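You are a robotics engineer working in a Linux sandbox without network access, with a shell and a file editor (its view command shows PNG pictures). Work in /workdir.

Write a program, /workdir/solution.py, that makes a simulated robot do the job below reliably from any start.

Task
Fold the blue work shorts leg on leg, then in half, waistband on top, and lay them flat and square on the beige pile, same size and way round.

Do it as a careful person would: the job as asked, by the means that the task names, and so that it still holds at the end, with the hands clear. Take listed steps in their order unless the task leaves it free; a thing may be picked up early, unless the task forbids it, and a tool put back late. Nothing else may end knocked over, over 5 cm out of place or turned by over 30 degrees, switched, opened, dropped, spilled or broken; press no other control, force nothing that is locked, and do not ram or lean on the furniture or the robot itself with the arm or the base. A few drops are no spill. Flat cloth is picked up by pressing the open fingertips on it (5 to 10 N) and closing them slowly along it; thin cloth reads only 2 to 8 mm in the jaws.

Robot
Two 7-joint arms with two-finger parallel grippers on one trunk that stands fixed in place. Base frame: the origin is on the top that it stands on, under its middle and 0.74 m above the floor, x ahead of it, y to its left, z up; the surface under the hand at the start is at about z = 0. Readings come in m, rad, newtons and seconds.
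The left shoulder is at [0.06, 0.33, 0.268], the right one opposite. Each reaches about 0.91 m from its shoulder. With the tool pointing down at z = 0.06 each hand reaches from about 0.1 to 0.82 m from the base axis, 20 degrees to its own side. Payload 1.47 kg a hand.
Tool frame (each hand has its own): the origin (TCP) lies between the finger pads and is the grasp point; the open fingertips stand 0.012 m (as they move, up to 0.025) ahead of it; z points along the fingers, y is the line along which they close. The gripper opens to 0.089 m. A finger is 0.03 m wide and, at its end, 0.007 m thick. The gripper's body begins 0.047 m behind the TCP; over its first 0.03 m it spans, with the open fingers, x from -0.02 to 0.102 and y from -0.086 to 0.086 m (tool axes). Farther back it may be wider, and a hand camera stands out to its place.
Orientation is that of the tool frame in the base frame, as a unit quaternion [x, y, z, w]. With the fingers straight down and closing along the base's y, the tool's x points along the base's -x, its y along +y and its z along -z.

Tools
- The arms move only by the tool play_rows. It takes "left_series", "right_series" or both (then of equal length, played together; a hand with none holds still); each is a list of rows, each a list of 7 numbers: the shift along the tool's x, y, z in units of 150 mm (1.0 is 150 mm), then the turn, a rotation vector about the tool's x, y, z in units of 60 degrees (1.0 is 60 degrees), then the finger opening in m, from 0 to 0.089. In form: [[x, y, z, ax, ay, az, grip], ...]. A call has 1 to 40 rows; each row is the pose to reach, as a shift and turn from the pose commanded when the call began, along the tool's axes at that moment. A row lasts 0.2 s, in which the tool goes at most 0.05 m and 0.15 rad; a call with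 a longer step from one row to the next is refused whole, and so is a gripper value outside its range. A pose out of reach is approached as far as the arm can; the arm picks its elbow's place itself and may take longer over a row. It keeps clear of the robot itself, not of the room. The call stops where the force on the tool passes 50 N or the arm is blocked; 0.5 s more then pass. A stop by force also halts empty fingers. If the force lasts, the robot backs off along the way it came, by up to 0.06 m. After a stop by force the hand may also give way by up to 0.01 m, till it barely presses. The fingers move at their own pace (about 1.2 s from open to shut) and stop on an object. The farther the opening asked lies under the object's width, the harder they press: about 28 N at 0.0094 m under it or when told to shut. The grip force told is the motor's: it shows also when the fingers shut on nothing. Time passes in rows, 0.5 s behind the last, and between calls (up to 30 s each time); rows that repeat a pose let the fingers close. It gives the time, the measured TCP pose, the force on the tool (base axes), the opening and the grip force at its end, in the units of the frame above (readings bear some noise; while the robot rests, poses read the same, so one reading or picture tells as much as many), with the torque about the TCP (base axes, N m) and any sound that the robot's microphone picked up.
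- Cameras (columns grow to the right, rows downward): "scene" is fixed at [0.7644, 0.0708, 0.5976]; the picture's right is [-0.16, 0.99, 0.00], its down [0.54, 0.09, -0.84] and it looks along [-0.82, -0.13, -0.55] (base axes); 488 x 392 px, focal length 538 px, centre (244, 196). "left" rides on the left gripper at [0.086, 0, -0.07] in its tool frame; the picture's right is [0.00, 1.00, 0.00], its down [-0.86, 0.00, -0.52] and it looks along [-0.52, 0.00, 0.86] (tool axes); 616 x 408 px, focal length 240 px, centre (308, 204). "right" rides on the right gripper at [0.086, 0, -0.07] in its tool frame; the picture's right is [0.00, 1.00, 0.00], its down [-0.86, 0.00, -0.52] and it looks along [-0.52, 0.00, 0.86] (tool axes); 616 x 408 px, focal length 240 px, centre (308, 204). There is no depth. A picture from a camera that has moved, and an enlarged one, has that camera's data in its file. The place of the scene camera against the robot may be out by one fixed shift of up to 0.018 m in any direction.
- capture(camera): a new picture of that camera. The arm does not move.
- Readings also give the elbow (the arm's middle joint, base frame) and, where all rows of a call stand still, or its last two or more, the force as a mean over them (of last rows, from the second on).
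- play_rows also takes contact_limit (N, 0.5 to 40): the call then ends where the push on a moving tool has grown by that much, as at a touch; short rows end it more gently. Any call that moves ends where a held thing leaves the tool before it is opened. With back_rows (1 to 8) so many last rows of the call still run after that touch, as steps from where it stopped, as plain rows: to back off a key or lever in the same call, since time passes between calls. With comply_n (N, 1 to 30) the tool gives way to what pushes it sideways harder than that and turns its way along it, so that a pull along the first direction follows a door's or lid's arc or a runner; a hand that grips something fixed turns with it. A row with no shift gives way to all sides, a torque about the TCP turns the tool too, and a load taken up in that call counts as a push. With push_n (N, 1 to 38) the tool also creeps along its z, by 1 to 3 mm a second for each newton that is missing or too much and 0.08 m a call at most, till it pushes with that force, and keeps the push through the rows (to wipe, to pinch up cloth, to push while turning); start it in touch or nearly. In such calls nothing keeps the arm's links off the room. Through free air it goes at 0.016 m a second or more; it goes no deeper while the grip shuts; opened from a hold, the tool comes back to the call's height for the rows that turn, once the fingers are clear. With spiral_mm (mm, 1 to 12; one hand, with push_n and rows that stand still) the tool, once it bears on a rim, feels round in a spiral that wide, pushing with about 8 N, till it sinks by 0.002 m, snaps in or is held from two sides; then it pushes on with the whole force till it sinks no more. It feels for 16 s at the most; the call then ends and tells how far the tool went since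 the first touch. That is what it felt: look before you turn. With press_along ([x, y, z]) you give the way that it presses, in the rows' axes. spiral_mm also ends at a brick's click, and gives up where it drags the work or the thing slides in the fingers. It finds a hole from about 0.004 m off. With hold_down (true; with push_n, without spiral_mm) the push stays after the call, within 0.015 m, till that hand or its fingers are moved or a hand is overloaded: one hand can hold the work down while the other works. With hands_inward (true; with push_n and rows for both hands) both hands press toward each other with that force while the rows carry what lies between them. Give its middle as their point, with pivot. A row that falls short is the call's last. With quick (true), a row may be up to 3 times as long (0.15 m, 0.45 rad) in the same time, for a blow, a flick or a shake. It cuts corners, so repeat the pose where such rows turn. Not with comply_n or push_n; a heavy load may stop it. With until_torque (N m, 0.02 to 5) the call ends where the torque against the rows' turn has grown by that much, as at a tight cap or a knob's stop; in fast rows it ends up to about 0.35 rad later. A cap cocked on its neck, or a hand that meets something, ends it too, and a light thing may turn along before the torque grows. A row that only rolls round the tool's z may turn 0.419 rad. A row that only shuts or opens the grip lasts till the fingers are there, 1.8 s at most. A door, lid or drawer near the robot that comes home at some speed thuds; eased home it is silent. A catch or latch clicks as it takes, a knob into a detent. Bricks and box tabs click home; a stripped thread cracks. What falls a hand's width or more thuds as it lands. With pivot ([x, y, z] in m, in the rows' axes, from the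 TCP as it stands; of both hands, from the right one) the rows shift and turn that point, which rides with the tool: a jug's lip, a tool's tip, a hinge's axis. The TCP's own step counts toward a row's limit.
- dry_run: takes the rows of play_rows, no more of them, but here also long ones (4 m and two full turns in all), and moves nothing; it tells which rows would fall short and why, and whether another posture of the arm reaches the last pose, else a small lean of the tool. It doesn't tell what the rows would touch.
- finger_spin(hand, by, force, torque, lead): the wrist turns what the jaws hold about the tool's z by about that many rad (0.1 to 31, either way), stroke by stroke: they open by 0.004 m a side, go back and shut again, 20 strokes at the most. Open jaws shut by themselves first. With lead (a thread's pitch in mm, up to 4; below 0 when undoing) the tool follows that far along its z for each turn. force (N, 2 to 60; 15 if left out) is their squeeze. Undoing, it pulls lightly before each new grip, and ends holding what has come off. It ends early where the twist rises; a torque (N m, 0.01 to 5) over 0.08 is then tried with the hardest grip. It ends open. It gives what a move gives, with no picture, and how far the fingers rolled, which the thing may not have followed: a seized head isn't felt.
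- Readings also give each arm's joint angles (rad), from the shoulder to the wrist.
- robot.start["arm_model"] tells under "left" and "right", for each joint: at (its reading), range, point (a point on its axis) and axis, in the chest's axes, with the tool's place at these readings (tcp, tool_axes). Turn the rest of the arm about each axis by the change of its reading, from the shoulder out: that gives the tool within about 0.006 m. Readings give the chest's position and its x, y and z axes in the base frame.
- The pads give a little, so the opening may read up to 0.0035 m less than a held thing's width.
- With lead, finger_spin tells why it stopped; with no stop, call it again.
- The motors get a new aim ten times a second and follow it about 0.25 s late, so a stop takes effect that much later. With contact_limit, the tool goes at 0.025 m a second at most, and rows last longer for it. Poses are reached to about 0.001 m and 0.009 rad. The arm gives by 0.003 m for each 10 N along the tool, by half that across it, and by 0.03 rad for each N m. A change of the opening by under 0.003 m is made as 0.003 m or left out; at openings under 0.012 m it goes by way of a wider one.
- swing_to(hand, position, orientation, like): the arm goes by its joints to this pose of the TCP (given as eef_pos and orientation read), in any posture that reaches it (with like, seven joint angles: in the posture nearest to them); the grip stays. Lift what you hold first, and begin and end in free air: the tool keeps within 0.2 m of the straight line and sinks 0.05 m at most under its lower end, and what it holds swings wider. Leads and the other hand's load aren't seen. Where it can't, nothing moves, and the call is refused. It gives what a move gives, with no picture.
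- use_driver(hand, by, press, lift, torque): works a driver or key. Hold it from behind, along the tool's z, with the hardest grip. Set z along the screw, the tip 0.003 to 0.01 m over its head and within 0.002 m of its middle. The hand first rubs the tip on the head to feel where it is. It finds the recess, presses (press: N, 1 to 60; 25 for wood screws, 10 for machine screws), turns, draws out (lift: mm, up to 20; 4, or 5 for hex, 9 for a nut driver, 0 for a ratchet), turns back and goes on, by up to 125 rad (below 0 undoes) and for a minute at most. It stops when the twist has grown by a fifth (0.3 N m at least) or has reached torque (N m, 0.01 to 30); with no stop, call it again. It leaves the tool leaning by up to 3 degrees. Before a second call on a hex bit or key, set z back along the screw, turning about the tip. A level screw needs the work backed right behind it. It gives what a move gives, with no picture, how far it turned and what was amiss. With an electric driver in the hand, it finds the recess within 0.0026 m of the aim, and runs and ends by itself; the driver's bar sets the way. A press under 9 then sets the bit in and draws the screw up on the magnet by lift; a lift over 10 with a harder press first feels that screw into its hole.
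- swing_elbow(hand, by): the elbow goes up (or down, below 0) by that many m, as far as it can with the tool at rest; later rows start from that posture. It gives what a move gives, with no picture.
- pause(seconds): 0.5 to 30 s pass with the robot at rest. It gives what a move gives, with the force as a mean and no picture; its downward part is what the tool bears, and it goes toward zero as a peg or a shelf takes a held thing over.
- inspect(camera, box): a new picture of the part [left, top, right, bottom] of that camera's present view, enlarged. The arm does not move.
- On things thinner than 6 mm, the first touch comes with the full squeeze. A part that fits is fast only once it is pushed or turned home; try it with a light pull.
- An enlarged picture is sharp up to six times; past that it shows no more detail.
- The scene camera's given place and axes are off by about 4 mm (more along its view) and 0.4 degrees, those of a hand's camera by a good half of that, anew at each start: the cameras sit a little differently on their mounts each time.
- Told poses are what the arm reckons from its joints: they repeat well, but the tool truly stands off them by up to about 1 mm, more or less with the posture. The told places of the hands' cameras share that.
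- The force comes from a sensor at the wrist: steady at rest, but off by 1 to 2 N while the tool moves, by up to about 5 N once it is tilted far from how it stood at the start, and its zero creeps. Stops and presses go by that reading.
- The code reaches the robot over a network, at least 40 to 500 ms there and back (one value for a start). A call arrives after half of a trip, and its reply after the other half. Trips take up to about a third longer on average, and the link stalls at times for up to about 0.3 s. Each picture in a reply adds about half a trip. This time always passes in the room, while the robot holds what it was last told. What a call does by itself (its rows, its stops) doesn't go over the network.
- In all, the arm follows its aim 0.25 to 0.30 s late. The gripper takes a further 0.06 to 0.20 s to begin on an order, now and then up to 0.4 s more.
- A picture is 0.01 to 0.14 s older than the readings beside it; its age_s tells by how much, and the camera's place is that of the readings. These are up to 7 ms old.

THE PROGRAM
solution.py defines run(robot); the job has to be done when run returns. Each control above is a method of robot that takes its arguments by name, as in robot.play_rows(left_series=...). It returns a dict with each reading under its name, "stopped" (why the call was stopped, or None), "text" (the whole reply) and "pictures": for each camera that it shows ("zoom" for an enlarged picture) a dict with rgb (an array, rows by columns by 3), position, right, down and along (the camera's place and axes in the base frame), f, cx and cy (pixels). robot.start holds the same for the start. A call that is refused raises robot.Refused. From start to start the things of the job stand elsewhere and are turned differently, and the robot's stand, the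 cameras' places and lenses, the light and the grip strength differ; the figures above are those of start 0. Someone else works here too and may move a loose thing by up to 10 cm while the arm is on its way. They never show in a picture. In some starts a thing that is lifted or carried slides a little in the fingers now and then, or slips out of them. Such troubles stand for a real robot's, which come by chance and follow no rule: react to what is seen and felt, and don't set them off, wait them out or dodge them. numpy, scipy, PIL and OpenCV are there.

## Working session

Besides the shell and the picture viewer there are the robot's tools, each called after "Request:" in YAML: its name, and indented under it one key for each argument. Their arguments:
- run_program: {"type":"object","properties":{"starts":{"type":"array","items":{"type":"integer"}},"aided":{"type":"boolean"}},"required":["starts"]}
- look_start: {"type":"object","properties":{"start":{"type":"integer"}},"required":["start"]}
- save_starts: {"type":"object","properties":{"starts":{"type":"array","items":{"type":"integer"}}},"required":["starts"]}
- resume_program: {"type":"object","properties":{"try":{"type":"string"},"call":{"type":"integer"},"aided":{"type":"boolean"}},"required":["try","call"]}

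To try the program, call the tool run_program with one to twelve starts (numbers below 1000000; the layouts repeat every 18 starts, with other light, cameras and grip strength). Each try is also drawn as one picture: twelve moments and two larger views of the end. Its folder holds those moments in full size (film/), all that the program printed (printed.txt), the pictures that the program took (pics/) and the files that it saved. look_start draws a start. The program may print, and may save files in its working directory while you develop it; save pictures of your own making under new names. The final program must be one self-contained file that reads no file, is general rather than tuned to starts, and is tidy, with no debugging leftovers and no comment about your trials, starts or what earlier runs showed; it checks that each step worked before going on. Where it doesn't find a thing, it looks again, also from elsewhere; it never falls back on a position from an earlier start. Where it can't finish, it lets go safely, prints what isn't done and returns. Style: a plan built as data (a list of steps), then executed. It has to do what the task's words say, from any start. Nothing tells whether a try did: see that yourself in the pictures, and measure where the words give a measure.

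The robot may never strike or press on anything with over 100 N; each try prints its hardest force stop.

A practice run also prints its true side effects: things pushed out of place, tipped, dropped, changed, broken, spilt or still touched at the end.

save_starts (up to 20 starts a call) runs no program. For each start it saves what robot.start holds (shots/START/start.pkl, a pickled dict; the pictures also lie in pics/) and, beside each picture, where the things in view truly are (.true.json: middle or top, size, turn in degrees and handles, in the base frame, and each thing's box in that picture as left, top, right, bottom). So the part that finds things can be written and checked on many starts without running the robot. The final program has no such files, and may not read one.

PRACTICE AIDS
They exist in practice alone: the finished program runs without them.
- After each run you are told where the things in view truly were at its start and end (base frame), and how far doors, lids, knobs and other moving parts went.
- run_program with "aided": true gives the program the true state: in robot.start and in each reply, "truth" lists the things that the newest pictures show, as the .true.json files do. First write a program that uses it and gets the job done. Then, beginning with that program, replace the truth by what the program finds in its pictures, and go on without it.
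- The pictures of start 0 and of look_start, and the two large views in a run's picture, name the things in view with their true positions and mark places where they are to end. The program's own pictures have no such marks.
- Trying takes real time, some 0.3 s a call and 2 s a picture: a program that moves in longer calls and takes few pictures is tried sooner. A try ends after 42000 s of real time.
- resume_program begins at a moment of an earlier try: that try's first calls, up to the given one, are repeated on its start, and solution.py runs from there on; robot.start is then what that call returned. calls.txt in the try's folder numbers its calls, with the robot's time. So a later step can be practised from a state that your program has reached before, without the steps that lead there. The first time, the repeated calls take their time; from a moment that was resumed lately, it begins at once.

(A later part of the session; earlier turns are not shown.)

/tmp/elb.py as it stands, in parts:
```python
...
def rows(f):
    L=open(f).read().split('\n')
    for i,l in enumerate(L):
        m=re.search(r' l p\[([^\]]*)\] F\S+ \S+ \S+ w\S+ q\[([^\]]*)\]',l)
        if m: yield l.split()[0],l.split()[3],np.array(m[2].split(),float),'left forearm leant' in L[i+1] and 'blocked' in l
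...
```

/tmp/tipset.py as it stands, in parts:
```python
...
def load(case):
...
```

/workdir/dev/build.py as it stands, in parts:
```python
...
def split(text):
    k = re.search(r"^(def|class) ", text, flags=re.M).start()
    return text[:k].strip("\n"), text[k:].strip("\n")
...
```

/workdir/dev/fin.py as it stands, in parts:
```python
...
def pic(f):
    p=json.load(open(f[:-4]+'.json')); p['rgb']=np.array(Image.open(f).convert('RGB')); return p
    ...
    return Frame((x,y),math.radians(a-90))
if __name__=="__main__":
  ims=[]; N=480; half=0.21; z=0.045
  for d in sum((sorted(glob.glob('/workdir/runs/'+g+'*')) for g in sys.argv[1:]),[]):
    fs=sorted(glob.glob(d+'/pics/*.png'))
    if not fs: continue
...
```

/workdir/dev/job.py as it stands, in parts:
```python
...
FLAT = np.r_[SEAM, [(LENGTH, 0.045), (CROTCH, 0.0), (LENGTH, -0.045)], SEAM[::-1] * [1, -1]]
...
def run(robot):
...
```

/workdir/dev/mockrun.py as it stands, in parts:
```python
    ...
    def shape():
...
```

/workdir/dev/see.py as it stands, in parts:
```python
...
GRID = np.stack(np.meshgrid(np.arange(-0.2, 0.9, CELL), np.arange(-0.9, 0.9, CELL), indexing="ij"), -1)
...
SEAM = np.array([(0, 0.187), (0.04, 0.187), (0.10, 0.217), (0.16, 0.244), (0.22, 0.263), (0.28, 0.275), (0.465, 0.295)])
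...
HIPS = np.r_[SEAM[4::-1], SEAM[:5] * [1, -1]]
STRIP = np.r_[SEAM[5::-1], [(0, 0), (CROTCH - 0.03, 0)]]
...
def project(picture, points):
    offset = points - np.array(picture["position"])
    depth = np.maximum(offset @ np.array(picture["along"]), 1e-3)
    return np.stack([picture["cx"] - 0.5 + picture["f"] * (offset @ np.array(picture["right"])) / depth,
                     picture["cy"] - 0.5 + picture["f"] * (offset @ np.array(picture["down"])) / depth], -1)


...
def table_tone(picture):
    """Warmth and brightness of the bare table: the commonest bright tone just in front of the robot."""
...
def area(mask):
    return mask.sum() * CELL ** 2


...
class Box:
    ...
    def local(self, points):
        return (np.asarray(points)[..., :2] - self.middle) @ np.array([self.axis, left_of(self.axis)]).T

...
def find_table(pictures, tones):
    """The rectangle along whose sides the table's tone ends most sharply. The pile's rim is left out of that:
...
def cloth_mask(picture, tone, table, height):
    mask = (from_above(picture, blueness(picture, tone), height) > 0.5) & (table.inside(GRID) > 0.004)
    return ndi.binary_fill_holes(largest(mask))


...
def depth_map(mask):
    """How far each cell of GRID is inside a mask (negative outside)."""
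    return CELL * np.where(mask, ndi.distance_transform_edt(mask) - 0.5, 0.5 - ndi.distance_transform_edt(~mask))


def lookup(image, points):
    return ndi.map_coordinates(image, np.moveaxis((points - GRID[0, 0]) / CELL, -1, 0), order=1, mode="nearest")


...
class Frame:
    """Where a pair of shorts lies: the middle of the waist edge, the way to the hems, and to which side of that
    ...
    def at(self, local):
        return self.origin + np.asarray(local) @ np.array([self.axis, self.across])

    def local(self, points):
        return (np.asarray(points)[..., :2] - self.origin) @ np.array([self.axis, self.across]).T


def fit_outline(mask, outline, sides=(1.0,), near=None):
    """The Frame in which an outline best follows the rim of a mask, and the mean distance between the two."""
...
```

View /tmp/m.png

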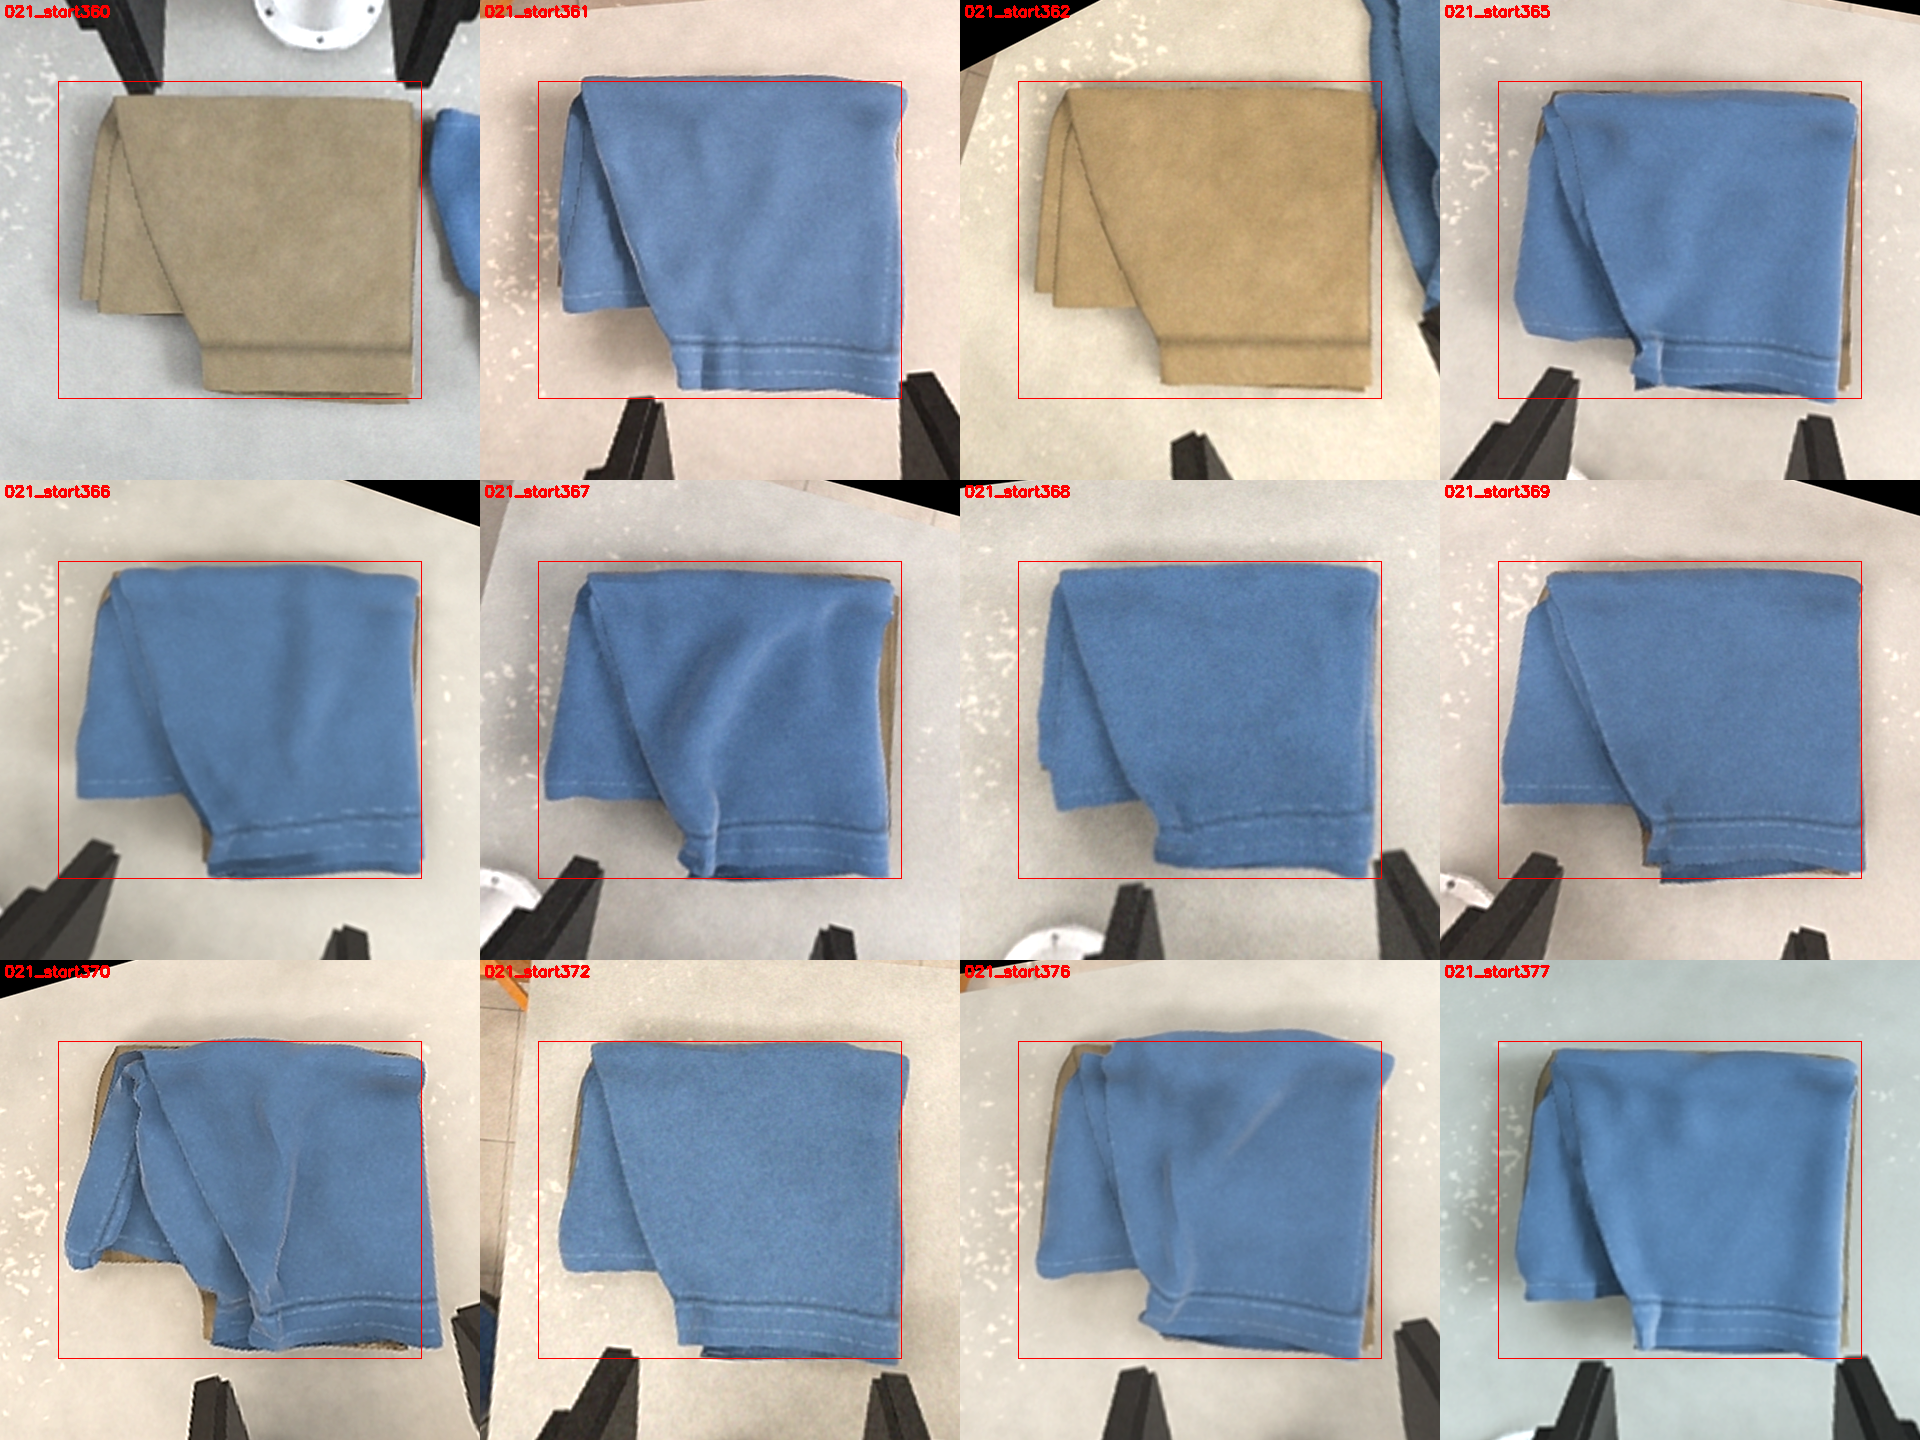

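View /workdir/runs/021_start360/film.png

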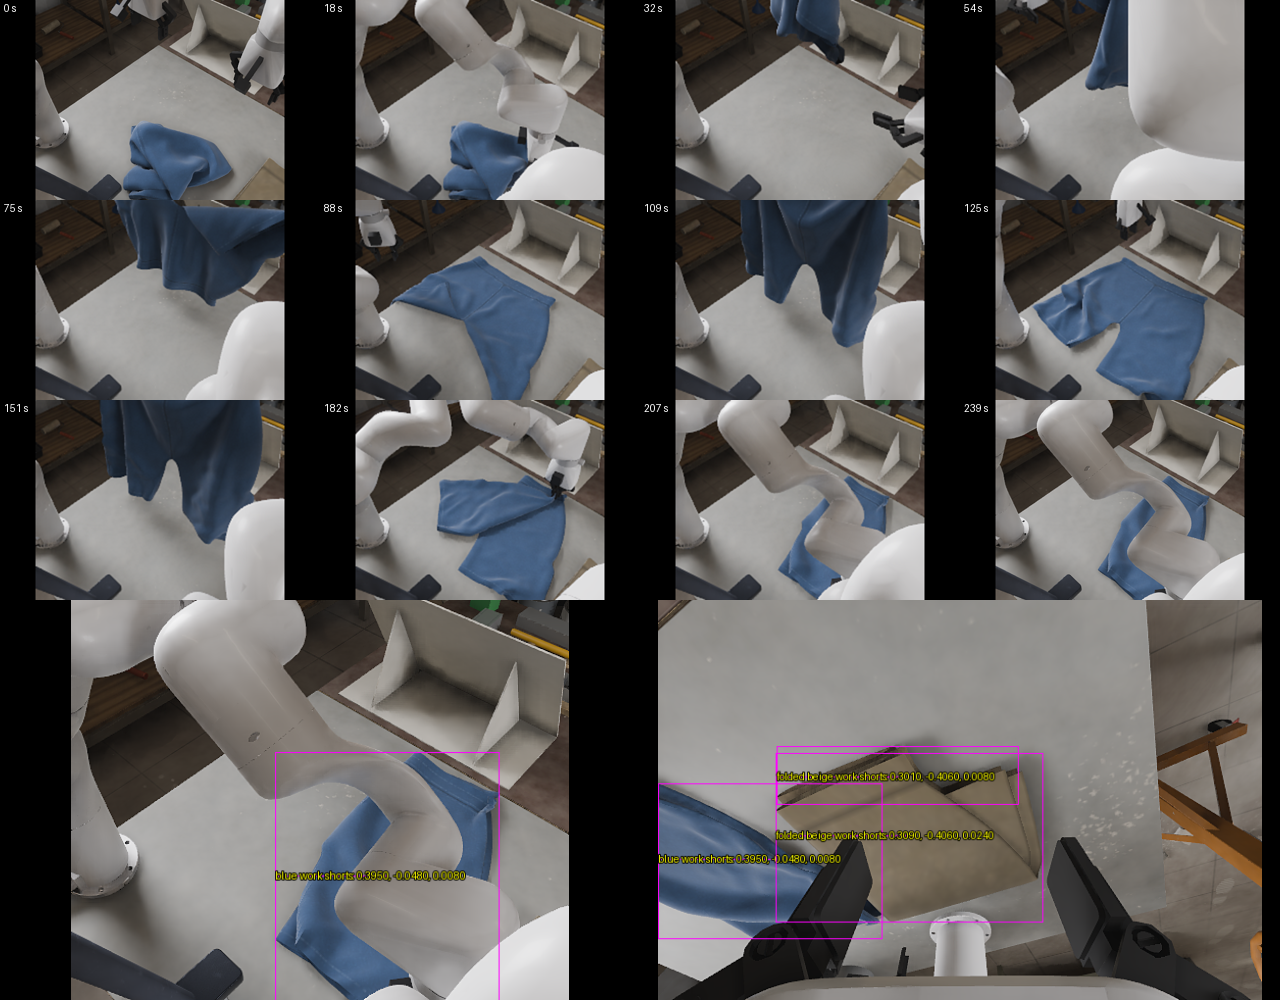

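```bash
cd /workdir; ls runs/021_start362 runs/021_start362/pics | tr '\n' ' '; cat runs/021_start362/printed.txt; tail -5 runs/021_start362/calls.txt; echo; tail -50 runs/021_start360/calls.txt | tr '\n' ';'; echo; python3 - <<'E'
import pickle,glob
for d in ['020_start231','020_start230','020_start228','018_start169']:
    f=sorted(glob.glob(f'/workdir/runs/{d}/s*_pile.pkl'))[-1]; p=pickle.load(open(f,'rb'))
    for t in p['truth']: print(d,t)
E
```

```text
runs/021_start362: pics printed.txt solution.py  runs/021_start362/pics: 000_left.json 000_left.png 000_right.json 000_right.png 000_scene.json 000_scene.png 004_left.json 004_left.png 005_right.json 005_right.png 016_left.json 016_left.png 018_left.json 018_left.png 020_left.json 020_left.png 029_right.json 029_right.png 032_right.json 032_right.png 034_right.json 034_right.png 054_right.json 054_right.png 055_left.json 055_left.png 075_right.json 075_right.png 076_left.json 076_left.png 090_right.json 090_right.png 091_left.json 091_left.png 102_right.json 102_right.png 103_left.json 103_left.png 0 s: find the pile and the shorts
12 s: unfold the shorts in the air
66 s: spread them with the waistband flat
96 s: lay them flat by the waistband
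139 s: fold leg on leg
198 s: fold them in half and lay them on the pile

77 168.9 s swing_to;78 169.0 s capture;79 169.3 s capture;80 171.8 s play_rows;81 173.1 s play_rows;82 177.5 s play_rows;83 181.9 s play_rows;84 183.4 s play_rows;85 184.7 s play_rows;86 186.2 s play_rows;87 188.9 s swing_to;88 189.1 s capture;89 189.3 s capture;90 191.4 s swing_to;91 193.5 s play_rows;92 195.6 s play_rows;93 200.0 s play_rows;94 206.7 s play_rows;95 208.4 s play_rows;96 209.6 s play_rows;97 210.6 s play_rows;98 212.2 s play_rows;99 213.1 s play_rows;100 214.1 s play_rows;101 215.0 s play_rows;102 216.0 s play_rows;103 216.9 s play_rows;104 217.9 s play_rows;105 218.8 s play_rows;106 219.7 s play_rows;107 220.7 s play_rows;108 221.6 s play_rows;109 222.6 s play_rows;110 223.5 s play_rows;111 224.5 s play_rows;112 225.4 s play_rows;113 226.3 s play_rows;114 227.3 s play_rows;115 228.2 s play_rows;116 229.1 s play_rows;117 230.1 s play_rows;118 231.0 s play_rows;119 232.0 s play_rows;120 233.0 s play_rows;121 233.9 s play_rows;122 234.8 s play_rows;123 235.8 s play_rows;124 236.7 s play_rows;125 237.7 s play_rows;126 239.1 s play_rows;
020_start231 {'name': 'blue work shorts', 'centre': [0.345, 0.13, 0.043], 'corners': [[0.473, 0.262, 0.044], [0.285, 0.298, 0.041], [0.168, 0.034, 0.041], [0.428, -0.02, 0.058]], 'top_z': 0.072, 'own_corners': [[0.323, 0.286, 0.033], [0.285, 0.298, 0.041], [0.213, 0.201, 0.053], [0.214, 0.205, 0.058]], 'lies_open': 0.3, 'neck': [0.17, 0.042, 0.057]}
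020_start231 {'name': 'folded beige work shorts', 'centre': [0.326, 0.161, 0.024], 'size': [0.317, 0.278, 0.016], 'yaw': 78.0, 'tilt': 0, 'foot_top_z': [0.016, 0.032]}
020_start231 {'name': 'folded beige work shorts', 'centre': [0.328, 0.152, 0.008], 'size': [0.317, 0.278, 0.016], 'yaw': 76.0, 'tilt': 0, 'foot_top_z': [-0.003, 0.018]}
020_start230 {'name': 'blue work shorts', 'centre': [0.498, 0.319, 0.043], 'corners': [[0.676, 0.336, 0.041], [0.564, 0.493, 0.043], [0.301, 0.341, 0.047], [0.477, 0.149, 0.055]], 'top_z': 0.07, 'own_corners': [[0.576, 0.447, 0.034], [0.57, 0.492, 0.031], [0.439, 0.46, 0.049], [0.446, 0.453, 0.049]], 'lies_open': 0.3, 'neck': [0.306, 0.343, 0.056]}
020_start230 {'name': 'folded beige work shorts', 'centre': [0.508, 0.339, 0.024], 'size': [0.317, 0.278, 0.016], 'yaw': 40.0, 'tilt': 0, 'foot_top_z': [0.016, 0.032]}
020_start230 {'name': 'folded beige work shorts', 'centre': [0.509, 0.33, 0.008], 'size': [0.317, 0.278, 0.016], 'yaw': 38.0, 'tilt': 0, 'foot_top_z': [-0.003, 0.018]}
020_start228 {'name': 'blue work shorts', 'centre': [0.389, 0.337, 0.042], 'corners': [[0.514, 0.223, 0.056], [0.483, 0.497, 0.045], [0.298, 0.486, 0.062], [0.258, 0.189, 0.047]], 'top_z': 0.071, 'own_corners': [[0.298, 0.486, 0.062], [0.314, 0.472, 0.033], [0.262, 0.395, 0.047], [0.242, 0.349, 0.046]], 'lies_open': 0.3, 'neck': [0.256, 0.219, 0.048]}
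020_start228 {'name': 'folded beige work shorts', 'centre': [0.365, 0.359, 0.024], 'size': [0.317, 0.278, 0.016], 'yaw': 95.0, 'tilt': 0, 'foot_top_z': [0.016, 0.032]}
020_start228 {'name': 'folded beige work shorts', 'centre': [0.372, 0.358, 0.008], 'size': [0.317, 0.278, 0.016], 'yaw': 92.0, 'tilt': 0, 'foot_top_z': [-0.003, 0.018]}
018_start169 {'name': 'blue work shorts', 'centre': [0.339, 0.143, 0.042], 'corners': [[0.476, 0.043, 0.055], [0.398, 0.315, 0.05], [0.206, 0.267, 0.043], [0.225, -0.023, 0.04]], 'top_z': 0.076, 'own_corners': [[0.252, 0.271, 0.034], [0.206, 0.267, 0.043], [0.181, 0.156, 0.046], [0.194, 0.155, 0.058]], 'lies_open': 0.31, 'neck': [0.225, -0.023, 0.051]}
018_start169 {'name': 'folded beige work shorts', 'centre': [0.32, 0.16, 0.024], 'size': [0.317, 0.278, 0.016], 'yaw': 105.0, 'tilt': 0, 'foot_top_z': [0.016, 0.032]}
018_start169 {'name': 'folded beige work shorts', 'centre': [0.328, 0.153, 0.008], 'size': [0.317, 0.278, 0.016], 'yaw': 102.0, 'tilt': 0, 'foot_top_z': [-0.003, 0.018]}tail: cannot open 'runs/021_start362/calls.txt' for reading: No such file or directory
```

```bash
cd /workdir; cat > /tmp/q.py <<'E'
import sys,glob,pickle; sys.path.insert(0,'/workdir/dev')
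from see import *
ims=[]
for d in ['020_start231','020_start230','018_start169']:
    fs=[f for f in sorted(glob.glob(f'/workdir/runs/{d}/s*_left_wide.pkl'))]
    p=pickle.load(open(fs[0],'rb')); P=[t for t in p['truth'] if 'beige' in t['name']]
    P.sort(key=lambda t:-t['centre'][2]); F=[Frame(t['centre'][:2],math.radians(t['yaw']-90)) for t in P]
    N=640; half=0.19; r=2*half/N; u=half-r*np.arange(N); W=F[0].at(np.stack(np.meshgrid(u,u,indexing='ij'),-1))
    px=project(p,np.dstack([W,np.full(W.shape[:2],0.024)])).astype(np.float32)
    im=cv2.remap(np.asarray(p['rgb']),px,None,cv2.INTER_CUBIC)
    pix=lambda q:((half-F[0].local(np.array(q)))/r)[...,::-1].astype(np.int32)
    for f,c in zip(F,((255,0,0),(0,0,255))): cv2.polylines(im,[pix(f.at(np.array([[1,1],[1,-1],[-1,-1],[-1,1]])*[0.139,0.1585]))],True,c,1)
    cv2.circle(im,tuple(map(int,pix(p['position']))),3,(0,255,0),-1)
    ims.append(im)
cv2.imwrite('/tmp/m.png',np.hstack(ims)[...,::-1])
E
python3 /tmp/q.py
```

```text
(no output)
```

View /tmp/m.png

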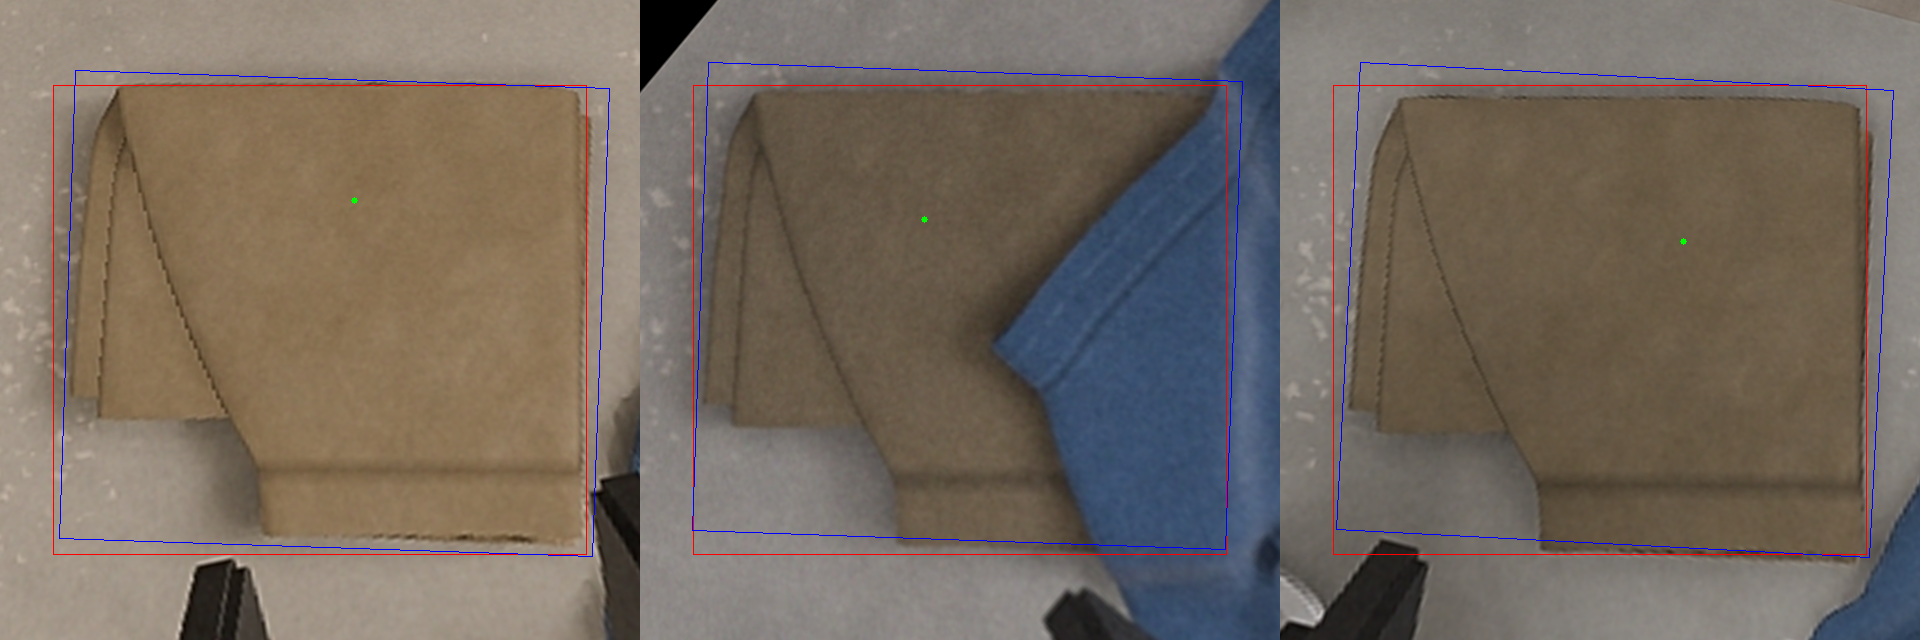

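```bash
cd /workdir; cat > dev/stages.py <<'E'
"""stages.py run...: survey pictures of unaided runs, in the frame of the shorts as last laid by the waist"""
import sys,glob,json,os; sys.path.insert(0,'/workdir/dev')
from job import *
from fin import pic, true_pile
np.set_printoptions(precision=3,suppress=True,linewidth=200)
def sequences(d):
    fs=sorted(glob.glob(d+'/pics/*.png')); start=int(d.split('start')[1])
    P=[pic(f)|dict(name=os.path.basename(f)[:-4]) for f in fs if not os.path.basename(f).startswith('000')]
    pics={p['name'].split('_')[1]:p for p in P[:2]}; tone={h:table_tone(p) for h,p in pics.items()}; table=find_table(pics,tone)
    S=[p for p in P[2:] if p['position'][2]>0.6 and p['along'][2]<-0.8]; h=S[0]['name'].split('_')[1]
    for p in S: p['mask']=cloth_mask(p,tone[h],table,0.008)
    out=[]
    for i,p in enumerate(S[:-1]):
        hips,m=fit_outline(p['mask'],HIPS); a=area(p['mask']); b=area(S[i+1]['mask'])
        if m<0.01 and a>0.15 and b<0.9*a and fit_outline(S[i+1]['mask'],HIPS)[1]>0.008 and lookup(depth_map(p['mask']),hips.at((0.33,0.15)))>0: out.append((Frame(hips.origin,hips.angle),S[i:i+3]))
    return out
def top(p,F,N=400,z=0.008):
    r=0.64/N; u=0.54-r*np.arange(N); w=0.32-r*np.arange(N); W=F.at(np.stack(np.meshgrid(u,w,indexing='ij'),-1))
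    px=project(p,np.dstack([W,np.full(W.shape[:2],z)])).astype(np.float32)
    im=cv2.remap(np.asarray(p['rgb']),px,None,cv2.INTER_CUBIC); im=np.clip(im*(210/np.percentile(im[...,2],90)),0,255).astype(np.uint8)
    pix=lambda q:(([0.54,0.32]-np.array(q))/r)[...,::-1].astype(np.int32)
    cv2.polylines(im,[pix(FLAT)],True,(255,0,0),1); cv2.polylines(im,[pix([(0,0),(0.3,0)])],True,(255,0,0),1)
    return im
if __name__=="__main__":
    cols=[]
    for d in sum((sorted(glob.glob('/workdir/runs/'+g+'*')) for g in sys.argv[1:]),[]):
        for F,S in sequences(d):
            print(d,F.origin,round(math.degrees(F.angle)))
            ims=[top(p,F) for p in S]
            for im,p in zip(ims,S): cv2.putText(im,d[-3:]+' '+p['name'],(4,14),0,0.5,(255,0,0),2)
            cols.append(np.vstack(ims+[0*ims[0]]*(3-len(ims))))
    im=np.hstack(cols)[...,::-1]
    if len(cols)>5: im=cv2.resize(im,None,fx=5/len(cols),fy=5/len(cols),interpolation=cv2.INTER_AREA)
    cv2.imwrite('/tmp/m.png',im)
E
python3 dev/stages.py 021_start370 021_start376 021_start368 021_start362
```

```text
Traceback (most recent call last):
  File "/workdir/dev/stages.py", line 27, in <module>
    for F,S in sequences(d):
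               ~~~~~~~~~^^^
  File "/workdir/dev/stages.py", line 15, in sequences
    if m<0.01 and a>0.15 and b<0.9*a and fit_outline(S[i+1]['mask'],HIPS)[1]>0.008 and lookup(depth_map(p['mask']),hips.at((0.33,0.15)))>0: out.append((Frame(hips.origin,hips.angle),S[i:i+3]))
                                                                                       ~~~~~~^^^^^^^^^^^^^^^^^^^^^^^^^^^^^^^^^^^^^^^^^^^
  File "/workdir/dev/see.py", line 145, in lookup
    return ndi.map_coordinates(image, np.moveaxis((points - GRID[0, 0]) / CELL, -1, 0), order=1, mode="nearest")
           ~~~~~~~~~~~~~~~~~~~^^^^^^^^^^^^^^^^^^^^^^^^^^^^^^^^^^^^^^^^^^^^^^^^^^^^^^^^^^^^^^^^^^^^^^^^^^^^^^^^^^
RuntimeError: input and output rank must be > 0
```

View /tmp/m.png

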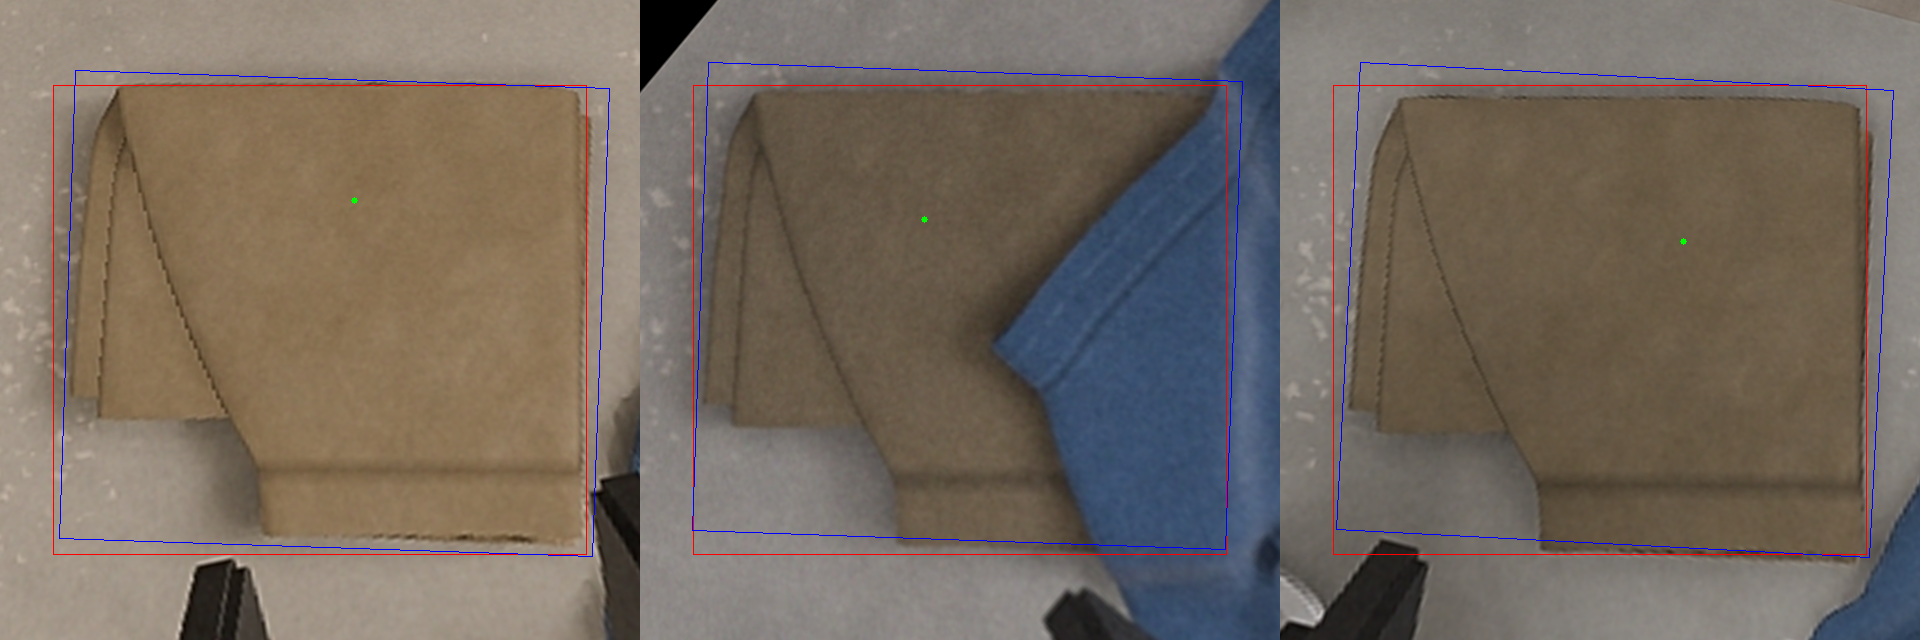

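```bash
cd /workdir; sed -i 's/hips.at((0.33,0.15)))>0/hips.at([(0.3,0.15)]))[0]>0/' dev/stages.py; python3 dev/stages.py 021_start370 021_start376 021_start368 021_start362
```

```text
/workdir/runs/021_start370 [ 0.221 -0.204] 2
/workdir/runs/021_start376 [0.18  0.017] -26
/workdir/runs/021_start368 [ 0.468 -0.322] 175
/workdir/runs/021_start368 [ 0.243 -0.28 ] 5
/workdir/runs/021_start368 [ 0.234 -0.276] 5
/workdir/runs/021_start362 [0.199 0.049] -35
```

View /tmp/m.png

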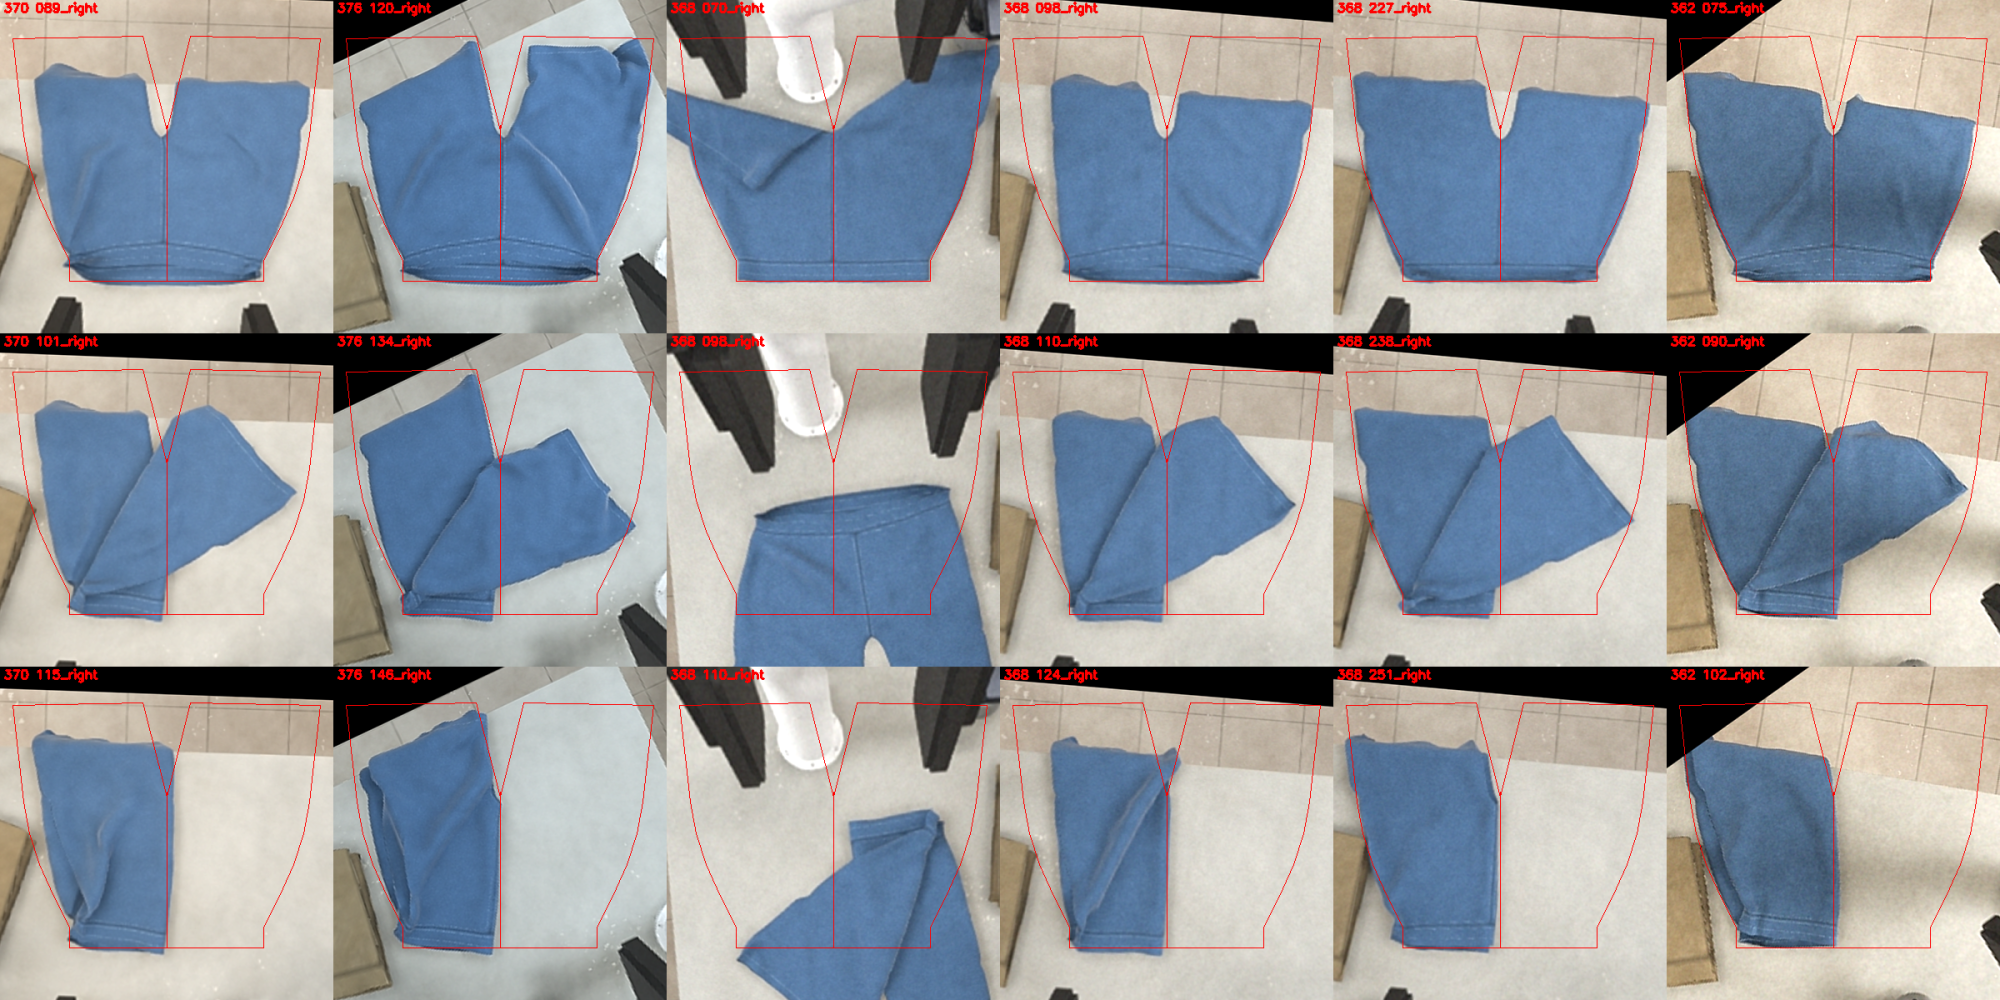

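```bash
cd /workdir; cat > /tmp/collect.py <<'E'
import sys,pickle; sys.path.insert(0,'/workdir/dev')
from stages import *
from multiprocessing import Pool
def one(d):
    try:
        out=[]
        for F,S in sequences(d):
            if len(S)<3 or (abs(F.angle)>2 and int(d.split('start')[1])%18): continue
            out.append((d[14:],F,S))
        return out
    except Exception as e: print(d,repr(e)); return []
D=sum((sorted(glob.glob('/workdir/runs/'+g+'*')) for g in sys.argv[1:]),[])
with Pool(2) as p: R=sum(p.map(one,D),[])
pickle.dump(R,open('/tmp/seqs.pk','wb')); print(len(R))
E
time python3 /tmp/collect.py 016 018 019 020 021
cat > /tmp/lays.py <<'E'
import sys,pickle; sys.path.insert(0,'/workdir/dev')
from stages import *
R=pickle.load(open('/tmp/seqs.pk','rb')); rows=[]
for name,F,S in R:
    loc=F.local(GRID[S[0]['mask']]); W=[]
    for s in (0.12,0.18,0.25,0.3):
        a=loc[abs(loc[:,0]-s)<0.012,1]; W.append(np.percentile(a,[0.5,99.5])*[-1,1]-np.interp(s,*SEAM.T))
    W=np.array(W); strip,m=fit_outline(S[2]['mask'],STRIP,(1.0,),F)
    rows.append((W[1:3].sum(1).mean(),name,S[0]['name'][:3],W.sum(1),W[2],m,F,S))
rows.sort(key=lambda r:r[0])
for r in rows: print('%.3f'%r[0],*r[1:5],'%.4f'%r[5])
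ims=[]
for r in rows:
    a,b=top(r[7][0],r[6],250),top(r[7][2],r[6],250)[:,:140]
    im=np.hstack([a,b]); cv2.putText(im,f'{r[1][-3:]} {r[0]:.3f} m{r[5]*1000:.1f}',(4,14),0,0.5,(255,0,0),2); ims.append(im[25:235]); cv2.putText(ims[-1],f'{r[1][-3:]} {r[0]:.3f} m{r[5]*1000:.1f}',(4,14),0,0.5,(255,0,0),2)
ims+=[0*ims[0]]*(-len(ims)%5)
cv2.imwrite('/tmp/m.png',np.vstack([np.hstack(ims[i:i+5]) for i in range(0,len(ims),5)])[...,::-1])
E
python3 /tmp/lays.py
```

```text
/workdir/runs/016_start169 IndexError('list index out of range')
37
-0.059 021_start368 098 [-0.025 -0.051 -0.067 -0.068] [-0.013 -0.054] 0.0091
-0.044 021_start370 089 [-0.019 -0.038 -0.05  -0.054] [-0.018 -0.032] 0.0032
-0.028 021_start376 120 [-0.011 -0.025 -0.03  -0.031] [-0.01 -0.02] 0.0035
-0.026 021_start366 093 [-0.006 -0.02  -0.032 -0.041] [-0.012 -0.02 ] 0.0042
-0.025 021_start365 106 [-0.005 -0.02  -0.03  -0.031] [-0.015 -0.015] 0.0018
-0.023 019_start187 091 [-0.005 -0.02  -0.026 -0.014] [-0.011 -0.015] 0.0060
-0.022 019_start191 095 [-0.007 -0.019 -0.025 -0.012] [-0.012 -0.014] 0.0047
-0.020 018_start203 088 [-0.005 -0.016 -0.025 -0.02 ] [-0.013 -0.012] 0.0045
-0.020 021_start366 334 [-0.001 -0.015 -0.025 -0.012] [-0.011 -0.014] 0.0027
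-0.019 016_start164 078 [-0.001 -0.015 -0.024 -0.024] [-0.014 -0.01 ] 0.0022
-0.019 020_start230 092 [-0.006 -0.018 -0.02  -0.004] [-0.007 -0.013] 0.0022
-0.018 018_start209 091 [-0.004 -0.014 -0.022 -0.013] [-0.013 -0.009] 0.0171
-0.018 018_start169 100 [-0.002 -0.013 -0.022 -0.009] [-0.012 -0.01 ] 0.0021
-0.017 020_start228 195 [-0.    -0.013 -0.022 -0.008] [-0.009 -0.013] 0.0037
-0.017 021_start377 090 [ 0.003 -0.016 -0.018 -0.007] [-0.009 -0.009] 0.0020
-0.017 021_start372 092 [ 0.001 -0.013 -0.021 -0.018] [-0.011 -0.01 ] 0.0031
-0.017 019_start187 194 [ 0.003 -0.013 -0.021 -0.01 ] [-0.011 -0.01 ] 0.0023
-0.017 016_start166 086 [ 0.001 -0.013 -0.02  -0.014] [-0.012 -0.008] 0.0026
-0.016 021_start367 093 [ 0.001 -0.013 -0.02  -0.014] [-0.01 -0.01] 0.0028
-0.016 019_start208 090 [-0.002 -0.012 -0.02  -0.007] [-0.013 -0.008] 0.0023
-0.016 021_start362 075 [-0.001 -0.013 -0.019 -0.021] [-0.009 -0.01 ] 0.0023
-0.016 020_start231 096 [ 0.003 -0.013 -0.018 -0.011] [-0.009 -0.009] 0.0027
-0.015 021_start366 255 [ 0.03  -0.004 -0.026 -0.027] [-0.018 -0.008] 0.0074
-0.013 019_start207 092 [ 0.001 -0.009 -0.017 -0.001] [-0.01  -0.007] 0.0055
-0.013 016_start165 092 [ 0.006 -0.009 -0.016 -0.009] [-0.01  -0.006] 0.0024
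-0.013 021_start368 227 [ 0.005 -0.007 -0.018 -0.01 ] [-0.007 -0.011] 0.0024
-0.012 020_start233 160 [ 0.004 -0.009 -0.016 -0.002] [-0.006 -0.01 ] 0.0029
-0.012 021_start361 079 [-0.001 -0.009 -0.014 -0.003] [-0.005 -0.009] 0.0025
-0.010 018_start204 211 [ 0.006 -0.006 -0.014 -0.005] [-0.008 -0.005] 0.0064
-0.009 020_start217 092 [ 0.005 -0.003 -0.015 -0.015] [-0.009 -0.006] 0.0059
-0.009 016_start162 080 [ 0.014  0.003 -0.021 -0.043] [-0.004 -0.016] 0.0035
-0.008 016_start178 079 [ 0.001 -0.004 -0.013 -0.001] [-0.006 -0.008] 0.0033
-0.008 021_start369 117 [ 0.005 -0.007 -0.01   0.003] [-0.006 -0.004] 0.0022
-0.008 018_start204 087 [ 0.004 -0.005 -0.012 -0.001] [-0.006 -0.005] 0.0082
-0.006 018_start198 079 [ 0.011  0.002 -0.015 -0.017] [-0.007 -0.008] 0.0015
-0.006 019_start211 167 [ 0.006 -0.002 -0.01   0.004] [-0.004 -0.006] 0.0042
-0.003 018_start206 135 [ 0.013  0.002 -0.008  0.004] [-0.005 -0.003] 0.0072
real	0m44.368s
user	1m14.514s
sys	0m2.293s
```

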